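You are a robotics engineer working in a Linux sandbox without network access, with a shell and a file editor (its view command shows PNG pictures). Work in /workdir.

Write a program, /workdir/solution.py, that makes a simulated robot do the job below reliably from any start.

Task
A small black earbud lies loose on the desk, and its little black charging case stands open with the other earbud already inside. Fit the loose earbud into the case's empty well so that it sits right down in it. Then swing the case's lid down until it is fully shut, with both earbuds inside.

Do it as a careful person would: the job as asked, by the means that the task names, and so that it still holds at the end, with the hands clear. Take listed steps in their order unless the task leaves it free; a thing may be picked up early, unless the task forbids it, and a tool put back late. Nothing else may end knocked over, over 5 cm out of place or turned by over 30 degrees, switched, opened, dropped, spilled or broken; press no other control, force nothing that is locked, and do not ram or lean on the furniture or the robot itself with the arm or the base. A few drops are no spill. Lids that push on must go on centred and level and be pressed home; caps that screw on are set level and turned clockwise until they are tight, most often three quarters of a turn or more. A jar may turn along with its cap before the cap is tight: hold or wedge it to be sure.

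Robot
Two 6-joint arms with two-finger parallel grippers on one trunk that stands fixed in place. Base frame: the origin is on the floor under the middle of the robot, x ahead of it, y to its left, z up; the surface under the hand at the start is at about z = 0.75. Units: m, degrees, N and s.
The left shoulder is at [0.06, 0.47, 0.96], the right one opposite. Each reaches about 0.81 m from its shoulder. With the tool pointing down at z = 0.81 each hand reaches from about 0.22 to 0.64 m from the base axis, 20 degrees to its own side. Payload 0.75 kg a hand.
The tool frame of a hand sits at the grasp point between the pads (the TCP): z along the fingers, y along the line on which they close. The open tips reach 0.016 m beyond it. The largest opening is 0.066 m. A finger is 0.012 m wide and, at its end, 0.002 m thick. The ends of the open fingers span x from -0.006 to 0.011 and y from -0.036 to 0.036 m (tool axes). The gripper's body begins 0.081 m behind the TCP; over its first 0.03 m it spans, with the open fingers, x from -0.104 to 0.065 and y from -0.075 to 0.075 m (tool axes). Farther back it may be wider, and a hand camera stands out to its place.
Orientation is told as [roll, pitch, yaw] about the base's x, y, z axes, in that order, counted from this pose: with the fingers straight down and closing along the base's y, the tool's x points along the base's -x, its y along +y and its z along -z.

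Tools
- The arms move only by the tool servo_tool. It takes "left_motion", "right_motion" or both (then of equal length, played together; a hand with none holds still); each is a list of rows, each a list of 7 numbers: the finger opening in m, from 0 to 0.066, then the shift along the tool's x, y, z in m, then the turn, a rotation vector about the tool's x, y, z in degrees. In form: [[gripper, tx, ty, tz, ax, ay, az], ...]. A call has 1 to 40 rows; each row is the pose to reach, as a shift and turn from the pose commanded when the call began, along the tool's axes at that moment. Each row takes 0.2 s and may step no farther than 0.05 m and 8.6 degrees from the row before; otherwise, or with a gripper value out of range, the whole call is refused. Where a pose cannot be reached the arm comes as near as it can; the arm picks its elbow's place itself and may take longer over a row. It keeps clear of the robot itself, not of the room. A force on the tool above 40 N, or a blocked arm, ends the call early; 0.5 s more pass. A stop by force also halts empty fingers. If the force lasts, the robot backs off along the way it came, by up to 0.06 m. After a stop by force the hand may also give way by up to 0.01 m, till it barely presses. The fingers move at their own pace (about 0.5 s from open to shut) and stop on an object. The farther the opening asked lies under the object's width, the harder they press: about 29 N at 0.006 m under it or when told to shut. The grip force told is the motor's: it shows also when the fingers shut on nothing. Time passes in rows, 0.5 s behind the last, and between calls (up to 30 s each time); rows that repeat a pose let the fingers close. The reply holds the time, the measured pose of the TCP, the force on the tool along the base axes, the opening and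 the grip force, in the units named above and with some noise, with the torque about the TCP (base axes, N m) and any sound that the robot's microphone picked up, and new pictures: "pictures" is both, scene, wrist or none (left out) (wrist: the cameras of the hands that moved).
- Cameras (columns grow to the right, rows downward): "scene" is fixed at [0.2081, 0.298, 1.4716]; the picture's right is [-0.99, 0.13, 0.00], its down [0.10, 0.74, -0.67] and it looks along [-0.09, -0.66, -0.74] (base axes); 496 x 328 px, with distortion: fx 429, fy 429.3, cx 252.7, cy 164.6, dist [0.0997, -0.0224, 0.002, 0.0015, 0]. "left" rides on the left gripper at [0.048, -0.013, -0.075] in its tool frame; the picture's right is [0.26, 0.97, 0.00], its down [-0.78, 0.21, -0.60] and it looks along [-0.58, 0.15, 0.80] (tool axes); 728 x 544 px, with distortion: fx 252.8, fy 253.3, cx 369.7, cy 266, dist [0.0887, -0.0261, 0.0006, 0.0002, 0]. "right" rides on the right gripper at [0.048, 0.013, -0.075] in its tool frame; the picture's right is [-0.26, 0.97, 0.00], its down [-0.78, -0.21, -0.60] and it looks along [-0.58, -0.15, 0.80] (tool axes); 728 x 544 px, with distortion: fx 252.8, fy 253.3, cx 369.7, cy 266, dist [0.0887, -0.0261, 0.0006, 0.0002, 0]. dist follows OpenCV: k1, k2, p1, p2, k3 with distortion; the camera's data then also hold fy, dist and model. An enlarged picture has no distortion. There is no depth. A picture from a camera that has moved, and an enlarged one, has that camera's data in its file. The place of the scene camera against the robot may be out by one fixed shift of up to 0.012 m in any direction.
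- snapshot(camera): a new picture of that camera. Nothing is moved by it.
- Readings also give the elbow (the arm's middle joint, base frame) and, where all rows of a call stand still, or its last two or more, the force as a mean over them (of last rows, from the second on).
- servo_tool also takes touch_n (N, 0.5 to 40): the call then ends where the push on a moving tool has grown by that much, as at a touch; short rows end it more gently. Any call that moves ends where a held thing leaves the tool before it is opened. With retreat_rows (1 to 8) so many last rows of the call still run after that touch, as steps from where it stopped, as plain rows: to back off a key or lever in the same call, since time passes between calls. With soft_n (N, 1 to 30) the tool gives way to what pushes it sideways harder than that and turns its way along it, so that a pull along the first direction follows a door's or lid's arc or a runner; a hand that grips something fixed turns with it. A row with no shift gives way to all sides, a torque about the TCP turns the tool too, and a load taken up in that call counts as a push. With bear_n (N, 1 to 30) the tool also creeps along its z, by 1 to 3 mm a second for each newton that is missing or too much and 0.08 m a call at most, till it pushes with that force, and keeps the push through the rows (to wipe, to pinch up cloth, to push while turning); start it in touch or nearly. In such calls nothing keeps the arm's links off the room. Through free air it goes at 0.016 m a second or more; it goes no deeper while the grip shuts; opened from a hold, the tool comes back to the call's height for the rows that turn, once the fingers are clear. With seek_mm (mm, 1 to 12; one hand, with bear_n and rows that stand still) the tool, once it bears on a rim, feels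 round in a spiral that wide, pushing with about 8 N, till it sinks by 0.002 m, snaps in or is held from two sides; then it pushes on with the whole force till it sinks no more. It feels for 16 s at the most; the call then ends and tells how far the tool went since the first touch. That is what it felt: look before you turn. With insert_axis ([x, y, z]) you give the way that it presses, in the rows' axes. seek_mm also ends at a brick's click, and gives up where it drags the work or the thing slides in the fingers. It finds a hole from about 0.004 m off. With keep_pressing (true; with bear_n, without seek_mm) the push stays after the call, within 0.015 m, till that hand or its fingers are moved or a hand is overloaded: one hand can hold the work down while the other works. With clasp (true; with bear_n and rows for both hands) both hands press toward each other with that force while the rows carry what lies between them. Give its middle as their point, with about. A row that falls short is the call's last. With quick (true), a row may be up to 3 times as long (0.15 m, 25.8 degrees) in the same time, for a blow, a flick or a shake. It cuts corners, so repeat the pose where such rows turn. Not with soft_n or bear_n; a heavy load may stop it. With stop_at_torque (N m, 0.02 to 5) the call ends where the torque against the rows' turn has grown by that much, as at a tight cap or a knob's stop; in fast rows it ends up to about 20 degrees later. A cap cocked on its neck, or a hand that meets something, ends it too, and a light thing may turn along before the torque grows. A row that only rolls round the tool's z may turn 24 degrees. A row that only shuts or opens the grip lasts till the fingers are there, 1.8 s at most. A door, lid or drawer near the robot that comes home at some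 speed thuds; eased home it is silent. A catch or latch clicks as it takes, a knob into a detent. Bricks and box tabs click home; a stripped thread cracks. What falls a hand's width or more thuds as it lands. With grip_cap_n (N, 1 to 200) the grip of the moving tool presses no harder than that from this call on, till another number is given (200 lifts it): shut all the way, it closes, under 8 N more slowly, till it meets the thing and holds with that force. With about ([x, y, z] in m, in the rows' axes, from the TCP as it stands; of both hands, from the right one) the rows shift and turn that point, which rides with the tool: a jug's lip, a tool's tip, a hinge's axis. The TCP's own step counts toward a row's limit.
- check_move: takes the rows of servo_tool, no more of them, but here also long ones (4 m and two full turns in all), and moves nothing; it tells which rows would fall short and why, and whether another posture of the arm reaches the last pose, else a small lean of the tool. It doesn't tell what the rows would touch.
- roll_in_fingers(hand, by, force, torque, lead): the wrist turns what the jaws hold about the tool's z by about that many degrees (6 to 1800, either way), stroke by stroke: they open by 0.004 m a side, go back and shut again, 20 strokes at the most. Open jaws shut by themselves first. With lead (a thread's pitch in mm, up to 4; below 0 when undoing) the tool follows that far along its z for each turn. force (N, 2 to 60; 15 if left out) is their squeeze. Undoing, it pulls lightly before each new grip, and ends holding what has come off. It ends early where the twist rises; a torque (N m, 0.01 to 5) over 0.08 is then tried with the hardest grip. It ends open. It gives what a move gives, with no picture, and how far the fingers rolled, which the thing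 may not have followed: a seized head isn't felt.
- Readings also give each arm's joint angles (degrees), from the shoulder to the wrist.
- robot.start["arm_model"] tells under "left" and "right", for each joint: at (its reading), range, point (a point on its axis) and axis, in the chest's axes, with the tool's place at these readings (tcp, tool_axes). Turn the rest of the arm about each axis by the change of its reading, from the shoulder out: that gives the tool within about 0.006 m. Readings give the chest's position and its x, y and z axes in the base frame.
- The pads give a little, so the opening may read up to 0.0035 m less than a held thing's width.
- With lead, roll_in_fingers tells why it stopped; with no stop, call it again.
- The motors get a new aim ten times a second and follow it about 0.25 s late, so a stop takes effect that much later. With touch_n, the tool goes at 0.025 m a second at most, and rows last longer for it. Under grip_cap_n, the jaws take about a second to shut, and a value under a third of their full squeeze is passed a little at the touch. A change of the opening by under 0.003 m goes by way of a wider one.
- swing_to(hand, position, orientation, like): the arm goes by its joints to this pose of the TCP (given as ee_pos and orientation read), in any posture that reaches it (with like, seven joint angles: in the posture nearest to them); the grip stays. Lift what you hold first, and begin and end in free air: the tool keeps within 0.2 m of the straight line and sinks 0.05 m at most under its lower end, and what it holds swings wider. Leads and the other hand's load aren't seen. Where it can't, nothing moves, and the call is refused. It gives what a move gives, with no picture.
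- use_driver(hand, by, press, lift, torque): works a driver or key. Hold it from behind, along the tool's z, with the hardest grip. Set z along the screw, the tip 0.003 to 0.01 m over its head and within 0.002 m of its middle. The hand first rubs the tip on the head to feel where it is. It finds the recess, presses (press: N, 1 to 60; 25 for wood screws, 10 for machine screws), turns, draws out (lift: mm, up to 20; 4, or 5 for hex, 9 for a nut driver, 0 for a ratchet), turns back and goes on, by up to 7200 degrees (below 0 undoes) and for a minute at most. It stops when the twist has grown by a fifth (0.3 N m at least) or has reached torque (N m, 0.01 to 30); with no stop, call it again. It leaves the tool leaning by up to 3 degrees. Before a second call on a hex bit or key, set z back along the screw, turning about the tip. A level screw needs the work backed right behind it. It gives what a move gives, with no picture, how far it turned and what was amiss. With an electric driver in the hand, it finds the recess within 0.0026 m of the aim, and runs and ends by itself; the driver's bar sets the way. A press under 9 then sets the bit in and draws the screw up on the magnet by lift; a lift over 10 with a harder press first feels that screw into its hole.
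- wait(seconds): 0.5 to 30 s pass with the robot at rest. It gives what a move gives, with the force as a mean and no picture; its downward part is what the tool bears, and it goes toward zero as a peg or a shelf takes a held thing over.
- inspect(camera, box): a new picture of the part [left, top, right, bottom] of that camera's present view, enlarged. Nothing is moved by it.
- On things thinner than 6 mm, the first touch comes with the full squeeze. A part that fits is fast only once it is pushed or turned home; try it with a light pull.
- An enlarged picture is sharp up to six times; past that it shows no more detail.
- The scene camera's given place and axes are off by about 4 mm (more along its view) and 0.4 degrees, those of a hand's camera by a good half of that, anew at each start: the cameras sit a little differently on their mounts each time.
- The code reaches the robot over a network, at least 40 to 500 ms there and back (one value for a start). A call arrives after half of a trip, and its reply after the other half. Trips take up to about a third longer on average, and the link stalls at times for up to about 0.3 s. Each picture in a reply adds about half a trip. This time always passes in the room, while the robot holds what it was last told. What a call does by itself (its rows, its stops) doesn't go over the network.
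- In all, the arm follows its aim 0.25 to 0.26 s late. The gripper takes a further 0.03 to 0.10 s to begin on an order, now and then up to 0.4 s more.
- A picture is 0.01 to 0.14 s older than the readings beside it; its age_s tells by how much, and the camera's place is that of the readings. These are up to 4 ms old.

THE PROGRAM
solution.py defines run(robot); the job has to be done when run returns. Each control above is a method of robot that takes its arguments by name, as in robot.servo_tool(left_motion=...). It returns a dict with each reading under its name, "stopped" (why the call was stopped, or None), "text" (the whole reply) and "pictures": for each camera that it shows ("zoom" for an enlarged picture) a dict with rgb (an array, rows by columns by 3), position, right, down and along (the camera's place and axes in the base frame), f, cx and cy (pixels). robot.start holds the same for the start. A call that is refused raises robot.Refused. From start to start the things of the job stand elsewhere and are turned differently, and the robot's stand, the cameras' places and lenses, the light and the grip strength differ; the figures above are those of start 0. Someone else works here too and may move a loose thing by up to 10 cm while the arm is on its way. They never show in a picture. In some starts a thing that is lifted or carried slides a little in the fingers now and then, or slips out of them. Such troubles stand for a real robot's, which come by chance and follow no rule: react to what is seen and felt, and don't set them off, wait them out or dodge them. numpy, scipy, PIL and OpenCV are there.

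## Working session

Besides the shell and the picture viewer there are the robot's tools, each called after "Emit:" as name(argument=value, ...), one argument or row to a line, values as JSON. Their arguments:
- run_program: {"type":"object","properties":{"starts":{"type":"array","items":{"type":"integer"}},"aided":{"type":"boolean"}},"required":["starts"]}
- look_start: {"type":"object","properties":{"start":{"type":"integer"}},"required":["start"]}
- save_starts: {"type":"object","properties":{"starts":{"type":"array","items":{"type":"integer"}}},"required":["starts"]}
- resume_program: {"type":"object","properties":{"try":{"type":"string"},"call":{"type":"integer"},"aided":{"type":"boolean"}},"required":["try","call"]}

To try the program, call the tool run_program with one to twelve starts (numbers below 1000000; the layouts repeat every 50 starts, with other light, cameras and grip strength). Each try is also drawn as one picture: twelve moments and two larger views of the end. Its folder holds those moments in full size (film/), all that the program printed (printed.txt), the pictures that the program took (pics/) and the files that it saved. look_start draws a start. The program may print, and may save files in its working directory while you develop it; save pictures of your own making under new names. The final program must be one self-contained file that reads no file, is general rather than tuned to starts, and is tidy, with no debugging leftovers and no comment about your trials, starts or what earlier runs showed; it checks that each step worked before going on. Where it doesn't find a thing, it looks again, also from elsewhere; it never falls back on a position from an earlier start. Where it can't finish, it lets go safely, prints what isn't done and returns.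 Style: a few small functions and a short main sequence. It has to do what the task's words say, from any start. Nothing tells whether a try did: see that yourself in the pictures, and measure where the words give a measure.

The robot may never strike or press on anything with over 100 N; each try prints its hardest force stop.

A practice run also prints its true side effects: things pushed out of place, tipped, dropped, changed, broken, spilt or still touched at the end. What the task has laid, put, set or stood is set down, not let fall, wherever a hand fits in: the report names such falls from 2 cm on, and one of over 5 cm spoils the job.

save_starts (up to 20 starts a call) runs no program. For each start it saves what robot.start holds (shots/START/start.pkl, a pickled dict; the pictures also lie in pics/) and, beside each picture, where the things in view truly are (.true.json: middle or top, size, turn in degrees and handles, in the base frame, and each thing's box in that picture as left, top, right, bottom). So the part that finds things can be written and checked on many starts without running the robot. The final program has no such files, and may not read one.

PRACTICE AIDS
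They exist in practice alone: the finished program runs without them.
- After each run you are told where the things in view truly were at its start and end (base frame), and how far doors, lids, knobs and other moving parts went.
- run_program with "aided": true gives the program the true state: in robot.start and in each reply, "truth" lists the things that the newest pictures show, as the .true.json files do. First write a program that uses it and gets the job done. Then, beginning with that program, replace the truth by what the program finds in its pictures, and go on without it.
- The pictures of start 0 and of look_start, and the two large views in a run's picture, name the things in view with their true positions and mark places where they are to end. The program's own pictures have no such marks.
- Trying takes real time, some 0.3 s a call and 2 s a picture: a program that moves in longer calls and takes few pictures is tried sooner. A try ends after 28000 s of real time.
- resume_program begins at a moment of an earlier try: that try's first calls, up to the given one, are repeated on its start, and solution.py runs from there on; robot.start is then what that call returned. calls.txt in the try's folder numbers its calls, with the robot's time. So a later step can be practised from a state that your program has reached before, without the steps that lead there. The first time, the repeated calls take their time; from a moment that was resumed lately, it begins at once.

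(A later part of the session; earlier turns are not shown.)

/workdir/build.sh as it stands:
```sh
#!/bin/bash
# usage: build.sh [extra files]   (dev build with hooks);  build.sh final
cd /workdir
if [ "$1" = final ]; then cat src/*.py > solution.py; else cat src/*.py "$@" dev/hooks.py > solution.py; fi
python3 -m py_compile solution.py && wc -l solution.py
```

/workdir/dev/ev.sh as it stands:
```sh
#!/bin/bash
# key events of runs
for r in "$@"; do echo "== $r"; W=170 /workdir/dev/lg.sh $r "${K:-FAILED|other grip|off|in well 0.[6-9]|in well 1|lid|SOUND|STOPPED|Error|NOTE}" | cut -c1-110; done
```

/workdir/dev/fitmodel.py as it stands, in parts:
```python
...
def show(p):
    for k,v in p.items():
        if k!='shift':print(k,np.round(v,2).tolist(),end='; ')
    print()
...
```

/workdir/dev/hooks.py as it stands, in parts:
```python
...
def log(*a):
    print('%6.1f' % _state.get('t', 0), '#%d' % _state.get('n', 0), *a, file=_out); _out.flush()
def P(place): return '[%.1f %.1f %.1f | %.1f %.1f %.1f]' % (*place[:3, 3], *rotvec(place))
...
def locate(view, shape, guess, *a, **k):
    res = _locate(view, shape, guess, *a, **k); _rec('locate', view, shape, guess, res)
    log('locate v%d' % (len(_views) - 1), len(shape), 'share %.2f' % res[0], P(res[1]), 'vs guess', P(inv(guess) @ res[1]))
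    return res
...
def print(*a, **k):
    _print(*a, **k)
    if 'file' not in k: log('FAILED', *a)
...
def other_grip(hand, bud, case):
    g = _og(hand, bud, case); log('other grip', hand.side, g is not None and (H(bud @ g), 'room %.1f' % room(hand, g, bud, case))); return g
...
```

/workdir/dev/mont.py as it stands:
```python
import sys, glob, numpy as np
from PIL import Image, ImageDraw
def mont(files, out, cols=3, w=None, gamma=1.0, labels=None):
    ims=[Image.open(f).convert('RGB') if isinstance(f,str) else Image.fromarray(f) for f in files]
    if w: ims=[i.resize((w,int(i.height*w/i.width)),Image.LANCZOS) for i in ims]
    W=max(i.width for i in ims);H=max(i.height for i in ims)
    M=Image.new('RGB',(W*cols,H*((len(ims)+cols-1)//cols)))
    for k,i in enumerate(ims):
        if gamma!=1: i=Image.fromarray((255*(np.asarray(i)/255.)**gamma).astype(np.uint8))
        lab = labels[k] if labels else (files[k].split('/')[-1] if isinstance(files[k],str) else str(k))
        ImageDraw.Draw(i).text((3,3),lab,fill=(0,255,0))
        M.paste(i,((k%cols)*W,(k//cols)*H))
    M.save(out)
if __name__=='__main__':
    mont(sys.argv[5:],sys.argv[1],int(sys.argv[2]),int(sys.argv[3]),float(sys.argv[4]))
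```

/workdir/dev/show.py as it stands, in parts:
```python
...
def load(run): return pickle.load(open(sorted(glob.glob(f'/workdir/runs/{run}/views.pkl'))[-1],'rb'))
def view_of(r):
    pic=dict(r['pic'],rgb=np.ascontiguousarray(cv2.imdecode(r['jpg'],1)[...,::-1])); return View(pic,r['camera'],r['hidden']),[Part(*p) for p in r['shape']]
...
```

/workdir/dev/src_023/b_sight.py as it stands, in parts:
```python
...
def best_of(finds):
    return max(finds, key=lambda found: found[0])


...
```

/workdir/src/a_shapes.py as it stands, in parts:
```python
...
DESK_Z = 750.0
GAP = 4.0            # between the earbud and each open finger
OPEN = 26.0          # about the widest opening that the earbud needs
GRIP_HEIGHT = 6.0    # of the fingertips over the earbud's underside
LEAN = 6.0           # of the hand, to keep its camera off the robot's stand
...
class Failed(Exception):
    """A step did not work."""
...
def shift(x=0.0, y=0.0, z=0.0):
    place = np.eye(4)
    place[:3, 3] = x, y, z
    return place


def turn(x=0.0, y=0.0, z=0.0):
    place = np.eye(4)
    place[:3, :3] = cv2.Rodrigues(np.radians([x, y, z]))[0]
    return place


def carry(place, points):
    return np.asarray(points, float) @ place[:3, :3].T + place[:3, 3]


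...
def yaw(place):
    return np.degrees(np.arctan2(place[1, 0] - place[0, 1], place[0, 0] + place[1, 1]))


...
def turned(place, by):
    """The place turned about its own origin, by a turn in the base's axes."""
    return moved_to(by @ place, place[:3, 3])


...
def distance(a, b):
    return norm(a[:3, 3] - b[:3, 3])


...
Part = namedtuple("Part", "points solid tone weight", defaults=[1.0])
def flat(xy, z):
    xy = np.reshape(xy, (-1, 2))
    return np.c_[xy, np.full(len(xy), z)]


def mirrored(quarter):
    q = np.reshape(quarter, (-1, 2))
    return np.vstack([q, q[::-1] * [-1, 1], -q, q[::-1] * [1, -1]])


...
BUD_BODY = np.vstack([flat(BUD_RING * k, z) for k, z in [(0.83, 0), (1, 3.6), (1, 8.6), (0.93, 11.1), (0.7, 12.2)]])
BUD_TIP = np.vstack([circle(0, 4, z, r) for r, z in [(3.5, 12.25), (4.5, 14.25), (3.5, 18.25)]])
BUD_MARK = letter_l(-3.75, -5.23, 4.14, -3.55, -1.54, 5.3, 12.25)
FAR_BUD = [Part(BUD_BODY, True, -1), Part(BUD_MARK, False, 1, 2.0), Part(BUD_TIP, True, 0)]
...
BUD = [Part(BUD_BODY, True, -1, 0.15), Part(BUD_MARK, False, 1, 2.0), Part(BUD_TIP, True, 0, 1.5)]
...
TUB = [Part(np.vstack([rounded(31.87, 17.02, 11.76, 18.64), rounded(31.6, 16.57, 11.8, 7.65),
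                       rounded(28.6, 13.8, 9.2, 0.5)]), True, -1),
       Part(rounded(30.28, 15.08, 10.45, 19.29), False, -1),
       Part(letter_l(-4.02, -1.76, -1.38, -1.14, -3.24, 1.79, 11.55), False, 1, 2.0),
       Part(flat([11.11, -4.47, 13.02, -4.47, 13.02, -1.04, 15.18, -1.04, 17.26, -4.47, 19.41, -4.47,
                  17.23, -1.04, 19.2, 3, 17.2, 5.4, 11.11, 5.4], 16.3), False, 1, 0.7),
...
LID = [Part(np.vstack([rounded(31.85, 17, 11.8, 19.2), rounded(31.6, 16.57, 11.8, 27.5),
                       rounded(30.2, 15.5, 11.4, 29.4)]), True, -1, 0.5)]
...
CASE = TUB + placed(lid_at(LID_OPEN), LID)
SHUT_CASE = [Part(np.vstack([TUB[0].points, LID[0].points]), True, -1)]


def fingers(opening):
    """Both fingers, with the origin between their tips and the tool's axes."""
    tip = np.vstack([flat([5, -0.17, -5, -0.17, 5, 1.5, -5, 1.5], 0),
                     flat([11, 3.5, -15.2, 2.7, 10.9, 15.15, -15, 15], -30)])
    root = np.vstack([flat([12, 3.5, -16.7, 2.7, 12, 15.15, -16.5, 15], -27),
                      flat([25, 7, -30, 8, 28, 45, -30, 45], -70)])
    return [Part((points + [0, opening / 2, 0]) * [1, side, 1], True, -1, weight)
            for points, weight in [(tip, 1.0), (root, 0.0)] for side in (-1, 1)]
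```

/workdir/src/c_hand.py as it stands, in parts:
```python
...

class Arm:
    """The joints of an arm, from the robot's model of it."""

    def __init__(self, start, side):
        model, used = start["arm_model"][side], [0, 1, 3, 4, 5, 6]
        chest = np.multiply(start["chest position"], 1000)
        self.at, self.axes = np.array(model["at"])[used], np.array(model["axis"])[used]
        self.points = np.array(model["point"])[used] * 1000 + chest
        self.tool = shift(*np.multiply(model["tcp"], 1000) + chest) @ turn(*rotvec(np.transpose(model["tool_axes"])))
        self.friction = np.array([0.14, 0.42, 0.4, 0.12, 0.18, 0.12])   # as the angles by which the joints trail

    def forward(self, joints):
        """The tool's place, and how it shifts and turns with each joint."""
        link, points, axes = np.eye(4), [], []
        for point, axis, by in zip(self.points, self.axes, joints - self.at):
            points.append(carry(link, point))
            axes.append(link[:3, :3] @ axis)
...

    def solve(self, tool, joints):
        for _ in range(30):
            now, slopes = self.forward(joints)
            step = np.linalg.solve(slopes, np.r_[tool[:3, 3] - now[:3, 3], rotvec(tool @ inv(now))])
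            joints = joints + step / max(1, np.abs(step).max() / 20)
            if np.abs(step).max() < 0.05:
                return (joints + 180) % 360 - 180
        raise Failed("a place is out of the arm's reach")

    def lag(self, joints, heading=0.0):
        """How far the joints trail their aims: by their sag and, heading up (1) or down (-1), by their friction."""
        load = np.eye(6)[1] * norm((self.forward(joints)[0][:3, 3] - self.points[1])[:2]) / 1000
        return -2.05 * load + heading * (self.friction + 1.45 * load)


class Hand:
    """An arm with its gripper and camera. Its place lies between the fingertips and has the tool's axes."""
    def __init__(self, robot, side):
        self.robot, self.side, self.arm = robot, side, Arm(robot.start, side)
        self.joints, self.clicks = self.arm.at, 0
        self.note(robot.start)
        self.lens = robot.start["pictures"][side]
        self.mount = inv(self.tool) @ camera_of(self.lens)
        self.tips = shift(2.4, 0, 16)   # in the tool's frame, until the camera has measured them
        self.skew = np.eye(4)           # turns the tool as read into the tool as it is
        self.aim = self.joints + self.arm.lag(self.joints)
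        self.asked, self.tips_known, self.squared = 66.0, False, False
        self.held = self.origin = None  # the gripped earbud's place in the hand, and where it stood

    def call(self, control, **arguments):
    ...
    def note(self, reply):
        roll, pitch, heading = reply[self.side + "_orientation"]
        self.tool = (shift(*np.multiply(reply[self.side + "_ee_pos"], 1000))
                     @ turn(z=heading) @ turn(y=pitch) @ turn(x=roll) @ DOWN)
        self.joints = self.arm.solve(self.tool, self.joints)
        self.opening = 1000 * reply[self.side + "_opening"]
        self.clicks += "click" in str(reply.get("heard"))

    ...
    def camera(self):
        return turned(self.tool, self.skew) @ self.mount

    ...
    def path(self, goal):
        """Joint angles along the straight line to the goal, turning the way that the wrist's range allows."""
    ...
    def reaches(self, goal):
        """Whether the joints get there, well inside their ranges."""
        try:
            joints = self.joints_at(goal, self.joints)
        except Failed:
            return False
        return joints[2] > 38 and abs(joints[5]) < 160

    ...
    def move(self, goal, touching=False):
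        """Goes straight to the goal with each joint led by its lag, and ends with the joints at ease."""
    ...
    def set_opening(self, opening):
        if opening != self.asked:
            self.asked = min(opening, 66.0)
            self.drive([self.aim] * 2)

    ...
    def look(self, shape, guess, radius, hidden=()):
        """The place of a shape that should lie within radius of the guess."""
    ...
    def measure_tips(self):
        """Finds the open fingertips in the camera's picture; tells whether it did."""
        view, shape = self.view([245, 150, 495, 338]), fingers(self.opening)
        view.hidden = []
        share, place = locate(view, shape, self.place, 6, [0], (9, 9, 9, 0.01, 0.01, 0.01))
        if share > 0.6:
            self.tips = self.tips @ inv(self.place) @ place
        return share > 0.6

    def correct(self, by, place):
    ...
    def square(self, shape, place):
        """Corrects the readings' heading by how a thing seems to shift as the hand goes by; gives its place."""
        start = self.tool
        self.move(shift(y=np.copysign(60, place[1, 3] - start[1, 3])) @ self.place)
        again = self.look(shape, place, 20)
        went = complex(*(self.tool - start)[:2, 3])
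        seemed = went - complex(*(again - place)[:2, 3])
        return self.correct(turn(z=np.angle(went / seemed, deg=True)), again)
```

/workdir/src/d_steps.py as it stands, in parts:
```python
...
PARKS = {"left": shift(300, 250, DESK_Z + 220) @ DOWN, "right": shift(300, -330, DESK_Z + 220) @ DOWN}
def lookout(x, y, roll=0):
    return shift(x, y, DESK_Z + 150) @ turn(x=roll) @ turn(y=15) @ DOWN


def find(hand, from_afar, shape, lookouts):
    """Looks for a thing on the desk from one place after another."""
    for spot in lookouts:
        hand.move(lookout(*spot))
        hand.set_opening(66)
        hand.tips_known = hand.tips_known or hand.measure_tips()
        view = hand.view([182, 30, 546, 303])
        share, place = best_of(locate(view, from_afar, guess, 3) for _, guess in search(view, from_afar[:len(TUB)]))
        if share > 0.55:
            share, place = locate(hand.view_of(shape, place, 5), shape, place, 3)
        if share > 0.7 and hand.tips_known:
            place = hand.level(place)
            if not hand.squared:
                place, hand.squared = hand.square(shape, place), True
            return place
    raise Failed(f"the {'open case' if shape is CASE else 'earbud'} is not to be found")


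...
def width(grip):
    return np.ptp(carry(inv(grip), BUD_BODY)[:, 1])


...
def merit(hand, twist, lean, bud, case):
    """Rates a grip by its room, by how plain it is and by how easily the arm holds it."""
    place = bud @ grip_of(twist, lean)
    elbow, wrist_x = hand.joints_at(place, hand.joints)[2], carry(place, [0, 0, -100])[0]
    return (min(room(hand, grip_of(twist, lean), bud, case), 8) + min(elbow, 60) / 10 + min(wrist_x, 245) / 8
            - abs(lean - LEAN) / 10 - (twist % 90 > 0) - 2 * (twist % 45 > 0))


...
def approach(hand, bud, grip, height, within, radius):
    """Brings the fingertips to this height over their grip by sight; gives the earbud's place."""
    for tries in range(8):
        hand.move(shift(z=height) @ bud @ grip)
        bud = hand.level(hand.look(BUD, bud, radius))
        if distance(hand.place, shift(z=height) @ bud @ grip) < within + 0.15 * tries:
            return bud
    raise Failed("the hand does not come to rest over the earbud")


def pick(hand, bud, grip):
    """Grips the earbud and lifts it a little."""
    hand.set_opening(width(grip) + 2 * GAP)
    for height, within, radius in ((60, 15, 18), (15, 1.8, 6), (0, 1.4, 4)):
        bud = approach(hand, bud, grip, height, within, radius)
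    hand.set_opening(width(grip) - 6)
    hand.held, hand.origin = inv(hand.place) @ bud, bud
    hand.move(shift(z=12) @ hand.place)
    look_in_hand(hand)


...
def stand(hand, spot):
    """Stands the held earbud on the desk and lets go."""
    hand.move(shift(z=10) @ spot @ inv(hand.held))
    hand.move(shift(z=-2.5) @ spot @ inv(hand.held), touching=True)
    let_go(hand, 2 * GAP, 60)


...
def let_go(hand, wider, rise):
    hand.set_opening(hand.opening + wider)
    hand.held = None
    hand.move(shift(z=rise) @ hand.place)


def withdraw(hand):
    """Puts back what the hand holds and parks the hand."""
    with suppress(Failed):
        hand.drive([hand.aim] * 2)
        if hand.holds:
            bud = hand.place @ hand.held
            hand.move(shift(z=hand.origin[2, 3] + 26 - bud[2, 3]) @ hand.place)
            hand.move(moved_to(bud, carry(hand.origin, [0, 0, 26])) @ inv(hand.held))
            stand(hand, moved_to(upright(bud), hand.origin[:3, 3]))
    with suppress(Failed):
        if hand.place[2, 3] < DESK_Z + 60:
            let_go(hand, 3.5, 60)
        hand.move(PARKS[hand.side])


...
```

View /tmp/m.png

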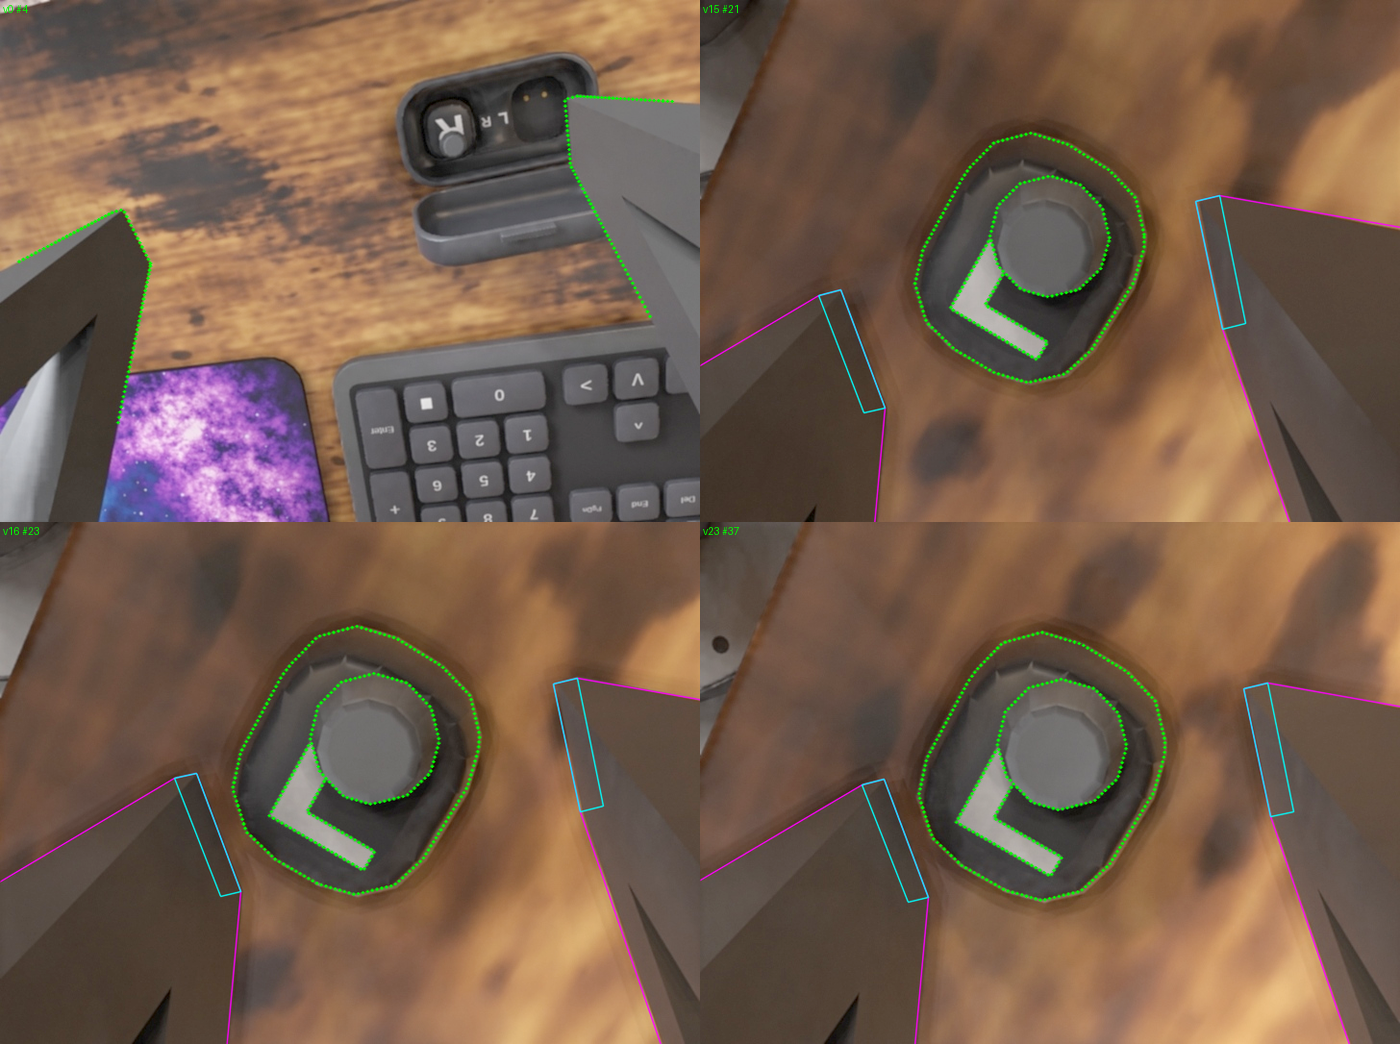

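```bash
cd /workdir && for f in runs/0{18,19,20,21,22,23,24}_*/log.txt; do grep -a -E 'opening (9|1[0-3])\.[0-9]+ ' $f | awk -v f=$(basename $(dirname $f)) '{if ($4!=9.68 && $4!=11.82) printf "%s %s asked %.2f width %.2f read %.1f F %s\n", f,$2,$4,$4+6,$6,$7}'; done; echo; for f in runs/0{22,23,24}_*/log.txt; do grep -a 'locate v[0-9]* 4 ' $f | awk -v f=$(basename $(dirname $f)) '{print f,$7,$17,$18,$19}'; done | column -c 200; python3 - <<'EOF'
import pickle,numpy as np
s=pickle.load(open('shots/130/start.pkl','rb'))
print(s['left_ee_pos'], s['left_orientation'], s['left_joint angles'], s['arm_model']['left']['at'], s['arm_model']['left']['tcp'], s['chest position'])
print(s['arm_model']['left']['range'],s['arm_model']['right']['range'])
EOF
```

```text
020_start15 #34 asked 12.50 width 18.50 read 22.3 F 30.4
020_start25 #98 asked 12.50 width 18.50 read 22.6 F 32.7
021_start13 #38 asked 12.50 width 18.50 read 22.4 F 33.2
021_start25 #43 asked 10.82 width 16.82 read 14.8 F 21.7
021_start5 #36 asked 12.50 width 18.50 read 22.5 F 28.8

[0.3524, -0.008, 0.9765] [1.5, 0.8, -0.3] [58.6, 58.0, 0.0, 11.1, -0.1, 112.7, 58.3] [58.59, 57.96, 0.0, 11.08, -0.05, 112.67, 58.25] [0.3521, -0.0079, 0.0163] [-0.0001, -0.0, 0.96]
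[[-175.0, 175.0], [-104.0, 70.0], [0.0, 0.0], [2.0, 178.0], [-175.0, 175.0], [-105.0, 126.0], [-175.0, 175.0]] [[-175.0, 175.0], [-104.0, 70.0], [0.0, 0.0], [2.0, 178.0], [-175.0, 175.0], [-105.0, 126.0], [-175.0, 175.0]]bash: column: command not found
```

```bash
cd /workdir && cat > /tmp/t.py <<'EOF'
import pickle,glob,numpy as np
exec(open('/workdir/src/a_shapes.py').read()+open('/workdir/src/b_sight.py').read()+open('/workdir/src/c_hand.py').read())
s=pickle.load(open('/workdir/shots/130/start.pkl','rb'))
a=Arm(s,'left')
for e in (0,5,8,11,14,17,20,30):
    j=a.at.copy(); j[2]=e; print(e, np.linalg.det(a.forward(j)[1]).round(2), end=' | ')
print()
print(sorted(round(pickle.load(open(f,'rb'))['left_joint angles'][3]) for f in glob.glob('/workdir/shots/*/start.pkl')))
print(sorted(round(pickle.load(open(f,'rb'))['right_joint angles'][3]) for f in glob.glob('/workdir/shots/*/start.pkl')))
EOF
python3 /tmp/t.py; for f in runs/0{22,23,24}_*/log.txt; do grep -a 'locate v[0-9]* 4 ' $f | awk -v f=$(basename $(dirname $f)) '{printf "%s %s %s %s %s; ", substr(f,10),$7,$17,$18,$19}'; done; echo; for s in 100 116 118 119 120 121 124 126 127 128; do K='FAILED|other grip|in well 1|STOPPED' dev/ev.sh 024_start$s | tr '\n' ' '; echo; done
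```

```text
0 -47.33 | 5 -26.98 | 8 -14.16 | 11 -0.98 | 14 12.47 | 17 26.1 | 20 39.81 | 30 84.89 | 
[11, 15, 21, 28, 30, 30, 32, 33, 34, 35, 37, 37, 37, 40, 41, 41, 41, 43, 46, 46, 47, 48, 48, 49, 50, 50, 51, 51, 52, 53, 53, 53, 53, 54, 54, 55, 56, 57, 58, 58, 61]
[94, 96, 99, 100, 104, 105, 105, 106, 106, 106, 107, 109, 109, 109, 110, 110, 110, 113, 114, 114, 114, 114, 114, 115, 115, 115, 115, 116, 116, 116, 117, 117, 118, 118, 118, 119, 120, 121, 122, 122, 124]
52 0.78 [5.1 1.1 -1.0; 54 0.72 [2.2 -1.8 -1.4; 56 0.72 [1.6 1.3 -0.4; 58 0.60 [1.4 1.4 -0.5; 58 0.76 [1.4 1.4 -0.0; 59 0.66 [3.1 3.1 -5.0; 60 0.57 [2.0 2.6 -4.6; 60 0.89 [-0.8 -0.1 1.7; 61 0.68 [3.8 -0.3 -3.0; 64 0.72 [3.4 2.6 -3.1; 12 0.71 [0.5 0.0 5.4; 29 0.58 [0.5 -2.6 0.5; 29 0.90 [0.6 -2.5 0.6; 38 0.67 [4.3 -2.4 0.6; 39 0.69 [-1.1 -0.9 2.4; 100 0.60 [1.1 -0.8 2.1; 116 0.54 [0.3 -0.5 1.9; 116 0.75 [0.3 -0.4 1.8; 118 0.77 [5.3 -2.3 -1.9; 119 0.59 [0.1 -1.0 4.4; 119 0.81 [0.1 -1.1 4.6; 120 0.88 [2.8 2.0 2.7; 121 0.72 [3.2 1.1 -0.4; 122 0.64 [-0.2 -1.1 5.7; 124 0.74 [2.1 1.8 -2.3; 126 0.70 [4.8 0.3 -0.0; 127 0.60 [-1.6 -0.6 1.1; 128 0.65 [2.5 0.2 2.3; 
== 024_start100 #55 in well 1 [0.8 -0.7 0.3 | 0.5 2.0 0.2] 
== 024_start116 #55 in well 1 [0.7 -1.1 0.3 | 0.4 1.4 -0.2] 
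== 024_start118 #64 in well 1 [0.7 0.1 0.1 | -0.0 0.9 -0.5] 
== 024_start119 #20 other grip right ('[276.5 57.2 757.3 | yaw -73.2 tilt 12.0]', 'room 136.6') #78 in well 1 [0.9 -0.7 0.4 | 0.6 1.4 -0.2] 
== 024_start120 #49 in well 1 [0.9 -0.3 0.4 | 0.5 1.5 0.2] 
== 024_start121 #45 in well 1 [0.8 -0.5 0.3 | 0.1 0.9 0.3] 
== 024_start124 #53 in well 1 [1.1 0.3 0.1 | 0.0 1.0 0.1] 
== 024_start126 #63 in well 1 [1.0 -0.3 0.3 | 0.2 1.5 0.2] 
== 024_start127 #19 other grip right ('[286.7 -89.7 761.9 | yaw -92.0 tilt 0.0]', 'room 8.2') #87 in well 1 [1.0 -0.7 0.3 | 0.4 1.3 0.2] 
== 024_start128 #48 in well 1 [0.5 -0.8 0.0 | 0.0 1.3 -0.4] 
```

```bash
cd /workdir && cat > dev/t_tips2.py <<'EOF'
import sys; exec(open('/workdir/dev/show.py').read().split("if __name__")[0])
import os
for run in sorted(glob.glob('/workdir/runs/02[24]_*')):
    V=load(os.path.basename(run))
    if not V: continue
    T=[r for r in V if r['kind']=='locate' and len(r['shape'])==4]
    r0=[r for r in T if r['res'][0]>0.6][0]; rel=inv(r0['camera'])@r0['res'][1]
    out='%s first %.2f'%(run[-8:],r0['res'][0])
    for r in [r for r in V if r['kind']=='search'][:3]:
        v,_=view_of(r); v.hidden=[]; shape=[Part(*p) for p in r0['shape']]
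        g=v.camera@inv(T[0]['camera'])@T[0]['guess']
        sh,pl=locate(v,shape,g,6,[0],(9,9,9,.01,.01,.01))
        out+=' | %.2f %s'%(sh,(inv(v.camera@rel)@pl)[:3,3].round(1))
    print(out)
EOF
python3 dev/t_tips2.py
```

```text
_start52 first 0.78 | 0.79 [ 0. -0.  0.] | 0.73 [0.  0.  0.3] | 0.79 [ 0. -0.  0.]
_start54 first 0.72 | 0.75 [ 0. -0. -0.] | 0.76 [ 0.   0.1 -0.1]
_start56 first 0.72 | 0.73 [ 0.1  0.  -0.1] | 0.67 [ 0.  -0.   0.2] | 0.68 [ 0. -0. -0.]
_start58 first 0.76 | 0.62 [ 0.   0.  -0.7] | 0.77 [ 0.1 -0.  -0.2] | 0.69 [ 0.1 -0.  -0.1]
_start59 first 0.66 | 0.56 [ 0.1  0.  -0.1] | 0.64 [ 0.1 -0.   0.9]
_start60 first 0.89 | 0.55 [-1.7 -1.7  3.6] | 0.88 [ 0.  -0.  -0.1] | 0.62 [ 0. -0. -0.]
_start61 first 0.68 | 0.73 [ 0.  -0.  -0.1] | 0.80 [0. 0. 0.] | 0.74 [ 0. -0. -0.]
_start64 first 0.72 | 0.75 [ 0.1  0.  -0. ] | 0.74 [0.1 0.  0.4]
start100 first 0.60 | 0.60 [-0.  -0.1  0. ] | 0.63 [ 0.   0.  -0.1]
start116 first 0.75 | 0.53 [-2.6 -2.6  6.2] | 0.74 [ 0.  -0.  -0.1] | 0.67 [ 0.  -0.  -0.1]
start118 first 0.77 | 0.79 [ 0. -0. -0.] | 0.70 [-0.   0.  -0.1]
start119 first 0.81 | 0.56 [ 0.   0.  -0.3] | 0.81 [ 0.  -0.  -0.1] | 0.65 [ 0. -0.  0.]
start120 first 0.88 | 0.89 [ 0.  -0.  -0.1] | 0.82 [ 0.  -0.  -0.1]
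start121 first 0.72 | 0.74 [0.1 0.  0. ] | 0.45 [-0.7  4.6 -1.4]
start122 first 0.64 | 0.64 [-0.  -0.1  0.1] | 0.69 [ 0.   0.1 -0.3] | 0.67 [-0.1 -0.1  0.4]
start124 first 0.74 | 0.77 [ 0. -0. -0.] | 0.73 [0.  0.  0.3]
start126 first 0.70 | 0.69 [ 0.  -0.  -0.1] | 0.71 [-0.   0.  -0.1]
start127 first 0.60 | 0.61 [-0.  -0.1  0.1] | 0.58 [ 0.1  0.  -0.1] | 0.58 [ 0.   0.  -0.1]
start128 first 0.65 | 0.66 [ 0. -0.  0.] | 0.72 [0.  0.  0.1]
```

```bash
cd /workdir && python3 - <<'EOF'
def sub(p, pairs):
    s=open(p).read()
    for a,b in pairs:
        assert s.count(a)==1, (p,a,s.count(a))
        s=s.replace(a,b)
    open(p,'w').write(s)
sub('src/a_shapes.py', [
("OPEN = 26.0          # about the widest opening that the earbud needs\n",
 "OPEN = 26.0          # about the opening that the earbud needs\nSQUEEZE = 9.7        # the opening asked for a firm grip on it\n"),
("BUD_TIP = np.vstack(", "BUD_BOX = flat(mirrored([8, 9]), 0)\nBUD_TIP = np.vstack("),
("def fingers(opening):", "TIPS = shift(2.4, 0, 16)   # about where the fingertips are in the tool's frame\n\n\ndef fingers(opening):"),
("SHUT_CASE = [Part(np.vstack([TUB[0].points, LID[0].points]), True, -1)]\n\n\nTIPS", "SHUT_CASE = [Part(np.vstack([TUB[0].points, LID[0].points]), True, -1)]\n\nTIPS"),
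])
sub('src/c_hand.py', [
('''    """The joints of an arm, from the robot's model of it."""

    def __init__(self, start, side):
        model, used = start["arm_model"][side], [0, 1, 3, 4, 5, 6]
        chest = np.multiply(start["chest position"], 1000)
        self.at, self.axes = np.array(model["at"])[used], np.array(model["axis"])[used]
        self.points = np.array(model["point"])[used] * 1000 + chest
''','''    """The six joints of an arm, from the robot's model of it."""

    def __init__(self, start, side):
        model, chest = start["arm_model"][side], np.multiply(start["chest position"], 1000)
        self.at, self.axes, points = (np.array(model[key])[JOINTS] for key in ("at", "axis", "point"))
        self.points = points * 1000 + chest
'''),
("class Arm:", "JOINTS = [0, 1, 3, 4, 5, 6]   # of the seven that are read, one is fixed\nELBOW = 2\n\n\nclass Arm:"),
('''    def solve(self, tool, joints):
        for _ in range(30):
''','''    def solve(self, tool, near):
        """The joint angles that put the tool in this place, with the elbow bent the usual way."""
        joints = near.copy()
        joints[ELBOW] = max(joints[ELBOW], 25)
        for _ in range(30):
'''),
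('''        self.joints, self.clicks = self.arm.at, 0
''','''        self.clicks = 0
'''),
('''        self.tips = shift(2.4, 0, 16)   # in the tool's frame, until the camera has measured them
        self.skew = np.eye(4)           # turns the tool as read into the tool as it is
        self.aim = self.joints + self.arm.lag(self.joints)
        self.asked, self.tips_known, self.squared = 66.0, False, False
        self.held = self.origin = None  # the gripped earbud's place in the hand, and where it stood
''','''        self.aim, self.asked = self.joints + self.arm.lag(self.joints), 66.0
        self.tips, self.tips_share = TIPS, 0.0
        self.skew, self.squared = np.eye(4), False   # turns the tool as read into the tool as it is
        self.held = self.origin = None               # the gripped earbud's place in the hand, and where it stood
'''),
('''        self.joints = self.arm.solve(self.tool, self.joints)
        self.opening =''','''        self.joints = np.array(reply[self.side + "_joint angles"])[JOINTS]
        with suppress(Failed):   # the tool's place is the finer reading, unless the arm is stretched out
            self.joints = self.arm.solve(self.tool, self.joints)
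        self.opening ='''),
("return joints[2] > 38 and", "return joints[ELBOW] > 38 and"),
('''        """Finds the open fingertips in the camera's picture; tells whether it did."""
        view, shape = self.view([245, 150, 495, 338]), fingers(self.opening)
        view.hidden = []
        share, place = locate(view, shape, self.place, 6, [0], (9, 9, 9, 0.01, 0.01, 0.01))
        if share > 0.6:
            self.tips = self.tips @ inv(self.place) @ place
        return share > 0.6
''','''        """Finds the wide open fingertips in the camera's picture, and keeps the clearest find."""
        if self.tips_share < 0.8:
            view, tool = self.view([245, 150, 495, 338]), turned(self.tool, self.skew)
            view.hidden = []
            share, place = locate(view, fingers(self.opening), tool @ TIPS, 6, [0], (9, 9, 9, 0.01, 0.01, 0.01))
            self.tips_share, self.tips = best_of([(self.tips_share, self.tips), (share, inv(tool) @ place)])
'''),
('''        again = self.look(shape, place, 20)
''','''        self.measure_tips()
        again = self.look(shape, place, 20)
'''),
])
sub('src/d_steps.py', [
("        hand.tips_known = hand.tips_known or hand.measure_tips()\n", "        hand.measure_tips()\n"),
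("if share > 0.7 and hand.tips_known:", "if share > 0.7 and hand.tips_share > 0.5:"),
("carry(inv(grip), BUD_BODY)", "carry(inv(grip), BUD_BOX)"),
("hand.joints)[2], carry", "hand.joints)[ELBOW], carry"),
("    hand.set_opening(width(grip) - 6)\n", "    hand.set_opening(SQUEEZE)\n"),
('''        if distance(hand.place, shift(z=height) @ bud @ grip) < within + 0.15 * tries:
            return bud
''','''        off = (hand.place - shift(z=height) @ bud @ grip)[:3, 3]
        if norm(off) < within + 0.15 * tries:
            return bud
        if height == 0 and off[2] > 4:
            raise Failed("a finger has come down on something")
'''),
('''    with suppress(Failed):
        if hand.place[2, 3] < DESK_Z + 60:
            let_go(hand, 3.5, 60)
        hand.move(PARKS[hand.side])
''','''    with suppress(Failed):
        if hand.holds:
            let_go(hand, GAP, 60)
        hand.held = None
        if hand.place[2, 3] < DESK_Z + 100:
            hand.move(shift(z=60) @ hand.place)
        hand.move(PARKS[hand.side])
'''),
])
EOF
./build.sh && cat > /tmp/t.py <<'EOF'
import pickle,glob,numpy as np
exec(''.join(open(f).read() for f in sorted(glob.glob('/workdir/src/*.py'))))
np.set_printoptions(precision=1,suppress=True,linewidth=200)
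class R:
    Refused=KeyError
worst=0
for f in sorted(glob.glob('/workdir/shots/*/start.pkl')):
    r=R(); r.start=pickle.load(open(f,'rb'))
    for side,goal in (('left',PARKS['left']),('right',lookout(270,-190))):
        h=Hand(r,side); w=np.array(h.path(goal))
        if w[0,2]<22 or np.abs(np.diff(w,axis=0)).max()>12: print(f[15:18],side,w[:3,2],w[-1],np.abs(np.diff(w,axis=0)).max().round(1), np.array(r.start[side+'_ee_pos'])*1000)
print(np.array([pickle.load(open(f,'rb'))['right_ee_pos'] for f in glob.glob('/workdir/shots/*/start.pkl')]).min(0)*1000, np.array([pickle.load(open(f,'rb'))['left_ee_pos'] for f in glob.glob('/workdir/shots/*/start.pkl')]).min(0)*1000)
EOF
python3 /tmp/t.py
```

```text
912 solution.py
0/s left [28.4 45.6 56.7] [ 42.2  -4.2 109.2   0.   75.   42.1] 17.2 [354.2  -2.  975.5]
130 left [11.1 41.2 53.8] [ 42.2  -4.1 109.1   0.   75.   42.2] 30.1 [352.4  -8.  976.5]
14/ left [37.  50.7 60.7] [ 42.2  -4.2 109.2   0.   75.   42.2] 13.7 [288.4 -23.2 984.2]
17/ left [34.4 48.8 59. ] [ 42.2  -4.2 109.2   0.   75.   42.2] 14.4 [353.7  -2.  959.7]
20/ left [37.  50.3 60. ] [ 42.2  -4.1 109.1   0.   75.   42.2] 13.3 [286.4 -41.9 936.1]
21/ left [29.7 45.3 55.7] [ 42.2  -4.2 109.2   0.   75.   42.2] 15.6 [284.3 -51.8 937.8]
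23/ left [40.  52.1 61.3] [ 42.2  -4.2 109.2   0.   75.   42.2] 12.2 [286.5 -38.3 937.3]
25/ left [35.3 49.3 59.2] [ 42.2  -4.1 109.2   0.   75.   42.2] 14.0 [285.5 -45.4 937.6]
26/ left [33.4 48.1 58.3] [ 42.2  -4.1 109.2   0.   75.   42.1] 14.7 [ 290.2    7.3 1048.8]
29/ left [29.6 47.1 58.5] [ 42.2  -4.2 109.2   0.   75.   42.1] 17.4 [ 353.5   13.2 1003.9]
3/s left [37.1 50.4 60.2] [ 42.2  -4.2 109.2   0.   75.   42.2] 13.3 [353.5   0.8 958.3]
30/ left [32.  46.5 56.5] [ 42.2  -4.1 109.2   0.   75.   42.2] 14.5 [285.2 -49.1 936.8]
38/ left [41.1 53.8 63.4] [ 42.2  -4.2 109.2   0.   75.   42.2] 12.7 [ 290.1   12.3 1038.9]
6/s left [22.  43.1 55. ] [ 42.2  -4.2 109.2   0.   75.   42.2] 21.1 [354.3  -5.1 980.5]
8/s left [15.4 41.7 54.2] [ 42.2  -4.1 109.2   0.   75.   42.2] 26.4 [ 290.2  -11.2 1042. ]
[ 225.6 -443.9  963.3] [284.3 -51.8 936.1]
```

```bash
cd /workdir && python3 - <<'EOF'
import json,glob
out=[]
for i in range(40):
    d={t['name']:t for t in json.load(open(f'shots/{i}/pics/000_scene.true.json'))['things']}
    e=d.get('left earbud'); l=d.get('earbud case lid')
    out.append('%d:(%d,%d,%d)c%s'%(i,e['centre'][0]*1000,e['centre'][1]*1000,e['yaw'], l and [int(1000*x) for x in l['centre'][:2]]) if e else '%d:None'%i)
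print(' '.join(out))
EOF
cat > dev/far.py <<'EOF'

_job = run
def run(robot):
    """test set-up: a hand first stands the earbud on a hard spot; then the job runs as usual"""
    key = int(round(1000 * [t for t in robot.start['truth'] if t['name'] == 'left earbud'][0]['centre'][1]))
    x, y, a = SPOTS[min(SPOTS, key=lambda k: abs(k - key))]
    hands = {side: Hand(robot, side) for side in ('left', 'right')}
    left = hands['left']
    withdraw(left)
    bud = find(left, FAR_BUD, BUD, [(270, 60), (270, 0)])
    case = shift(280, -150, 750) @ turn(z=-90)
    for _ in range(3):
        try:
            grip = other_grip(left, bud, case); pick(left, bud, grip); break
        except Failed as e:
            log('NOTE setup', e); withdraw(left); bud = find(left, FAR_BUD, BUD, [(270, 60), (270, 0)])
    spot = shift(x, y, left.origin[2, 3]) @ turn(z=yaw(left.origin) + a)
    left.move(shift(z=16) @ spot @ inv(left.held)); stand(left, spot); withdraw(left)
    log('NOTE set up', P(spot))
    globals()['Hand'] = lambda robot, side: hands[side]
    _job(robot)
SPOTS = {27: (325, 150, 0), 63: (225, 185, 30), 50: (290, 200, -40)}
EOF
./build.sh dev/far.py
```

```text
0:(246,-70,6)c[309, -150] 1:(313,82,60)c[309, -150] 2:(251,-13,58)c[309, -150] 3:(271,-142,60)c[309, -200] 4:(310,-16,103)c[309, -150] 5:(262,78,175)c[309, -150] 6:(224,-4,-50)c[309, -150] 7:(317,-88,-28)c[309, -150] 8:(328,-80,-92)c[309, -150] 9:(331,-69,114)c[309, -150] 10:(223,8,-117)c[309, -150] 11:(255,49,-138)c[309, -150] 12:(281,-5,-43)c[309, -150] 13:(305,83,-47)c[309, -150] 14:(245,-51,-14)c[309, -150] 15:(322,-104,-1)c[309, -150] 16:(228,11,-146)c[309, -150] 17:(240,-177,-178)c[309, -200] 18:(311,27,-85)c[309, -150] 19:(275,63,-73)c[309, -150] 20:(321,-113,45)c[309, -200] 21:(260,-26,-61)c[259, -200] 22:(239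,85,-1)c[309, -150] 23:(223,-109,-112)c[309, -150] 24:(293,26,-159)c[309, -150] 25:(206,-82,130)c[259, -150] 26:(249,-51,132)c[309, -150] 27:(285,-89,-93)c[309, -150] 28:(220,50,-80)c[309, -150] 29:(284,6,126)c[309, -150] 30:(264,-41,-58)c[259, -200] 31:(259,-65,67)c[309, -150] 32:(323,80,71)c[309, -150] 33:(263,13,28)c[309, -150] 34:(254,-24,151)c[259, -150] 35:(322,-92,-13)c[309, -150] 36:(220,-98,-106)c[309, -150] 37:(219,2,-90)c[309, -150] 38:(297,-24,128)c[309, -150] 39:(282,-12,35)c[309, -150]
934 solution.py
```

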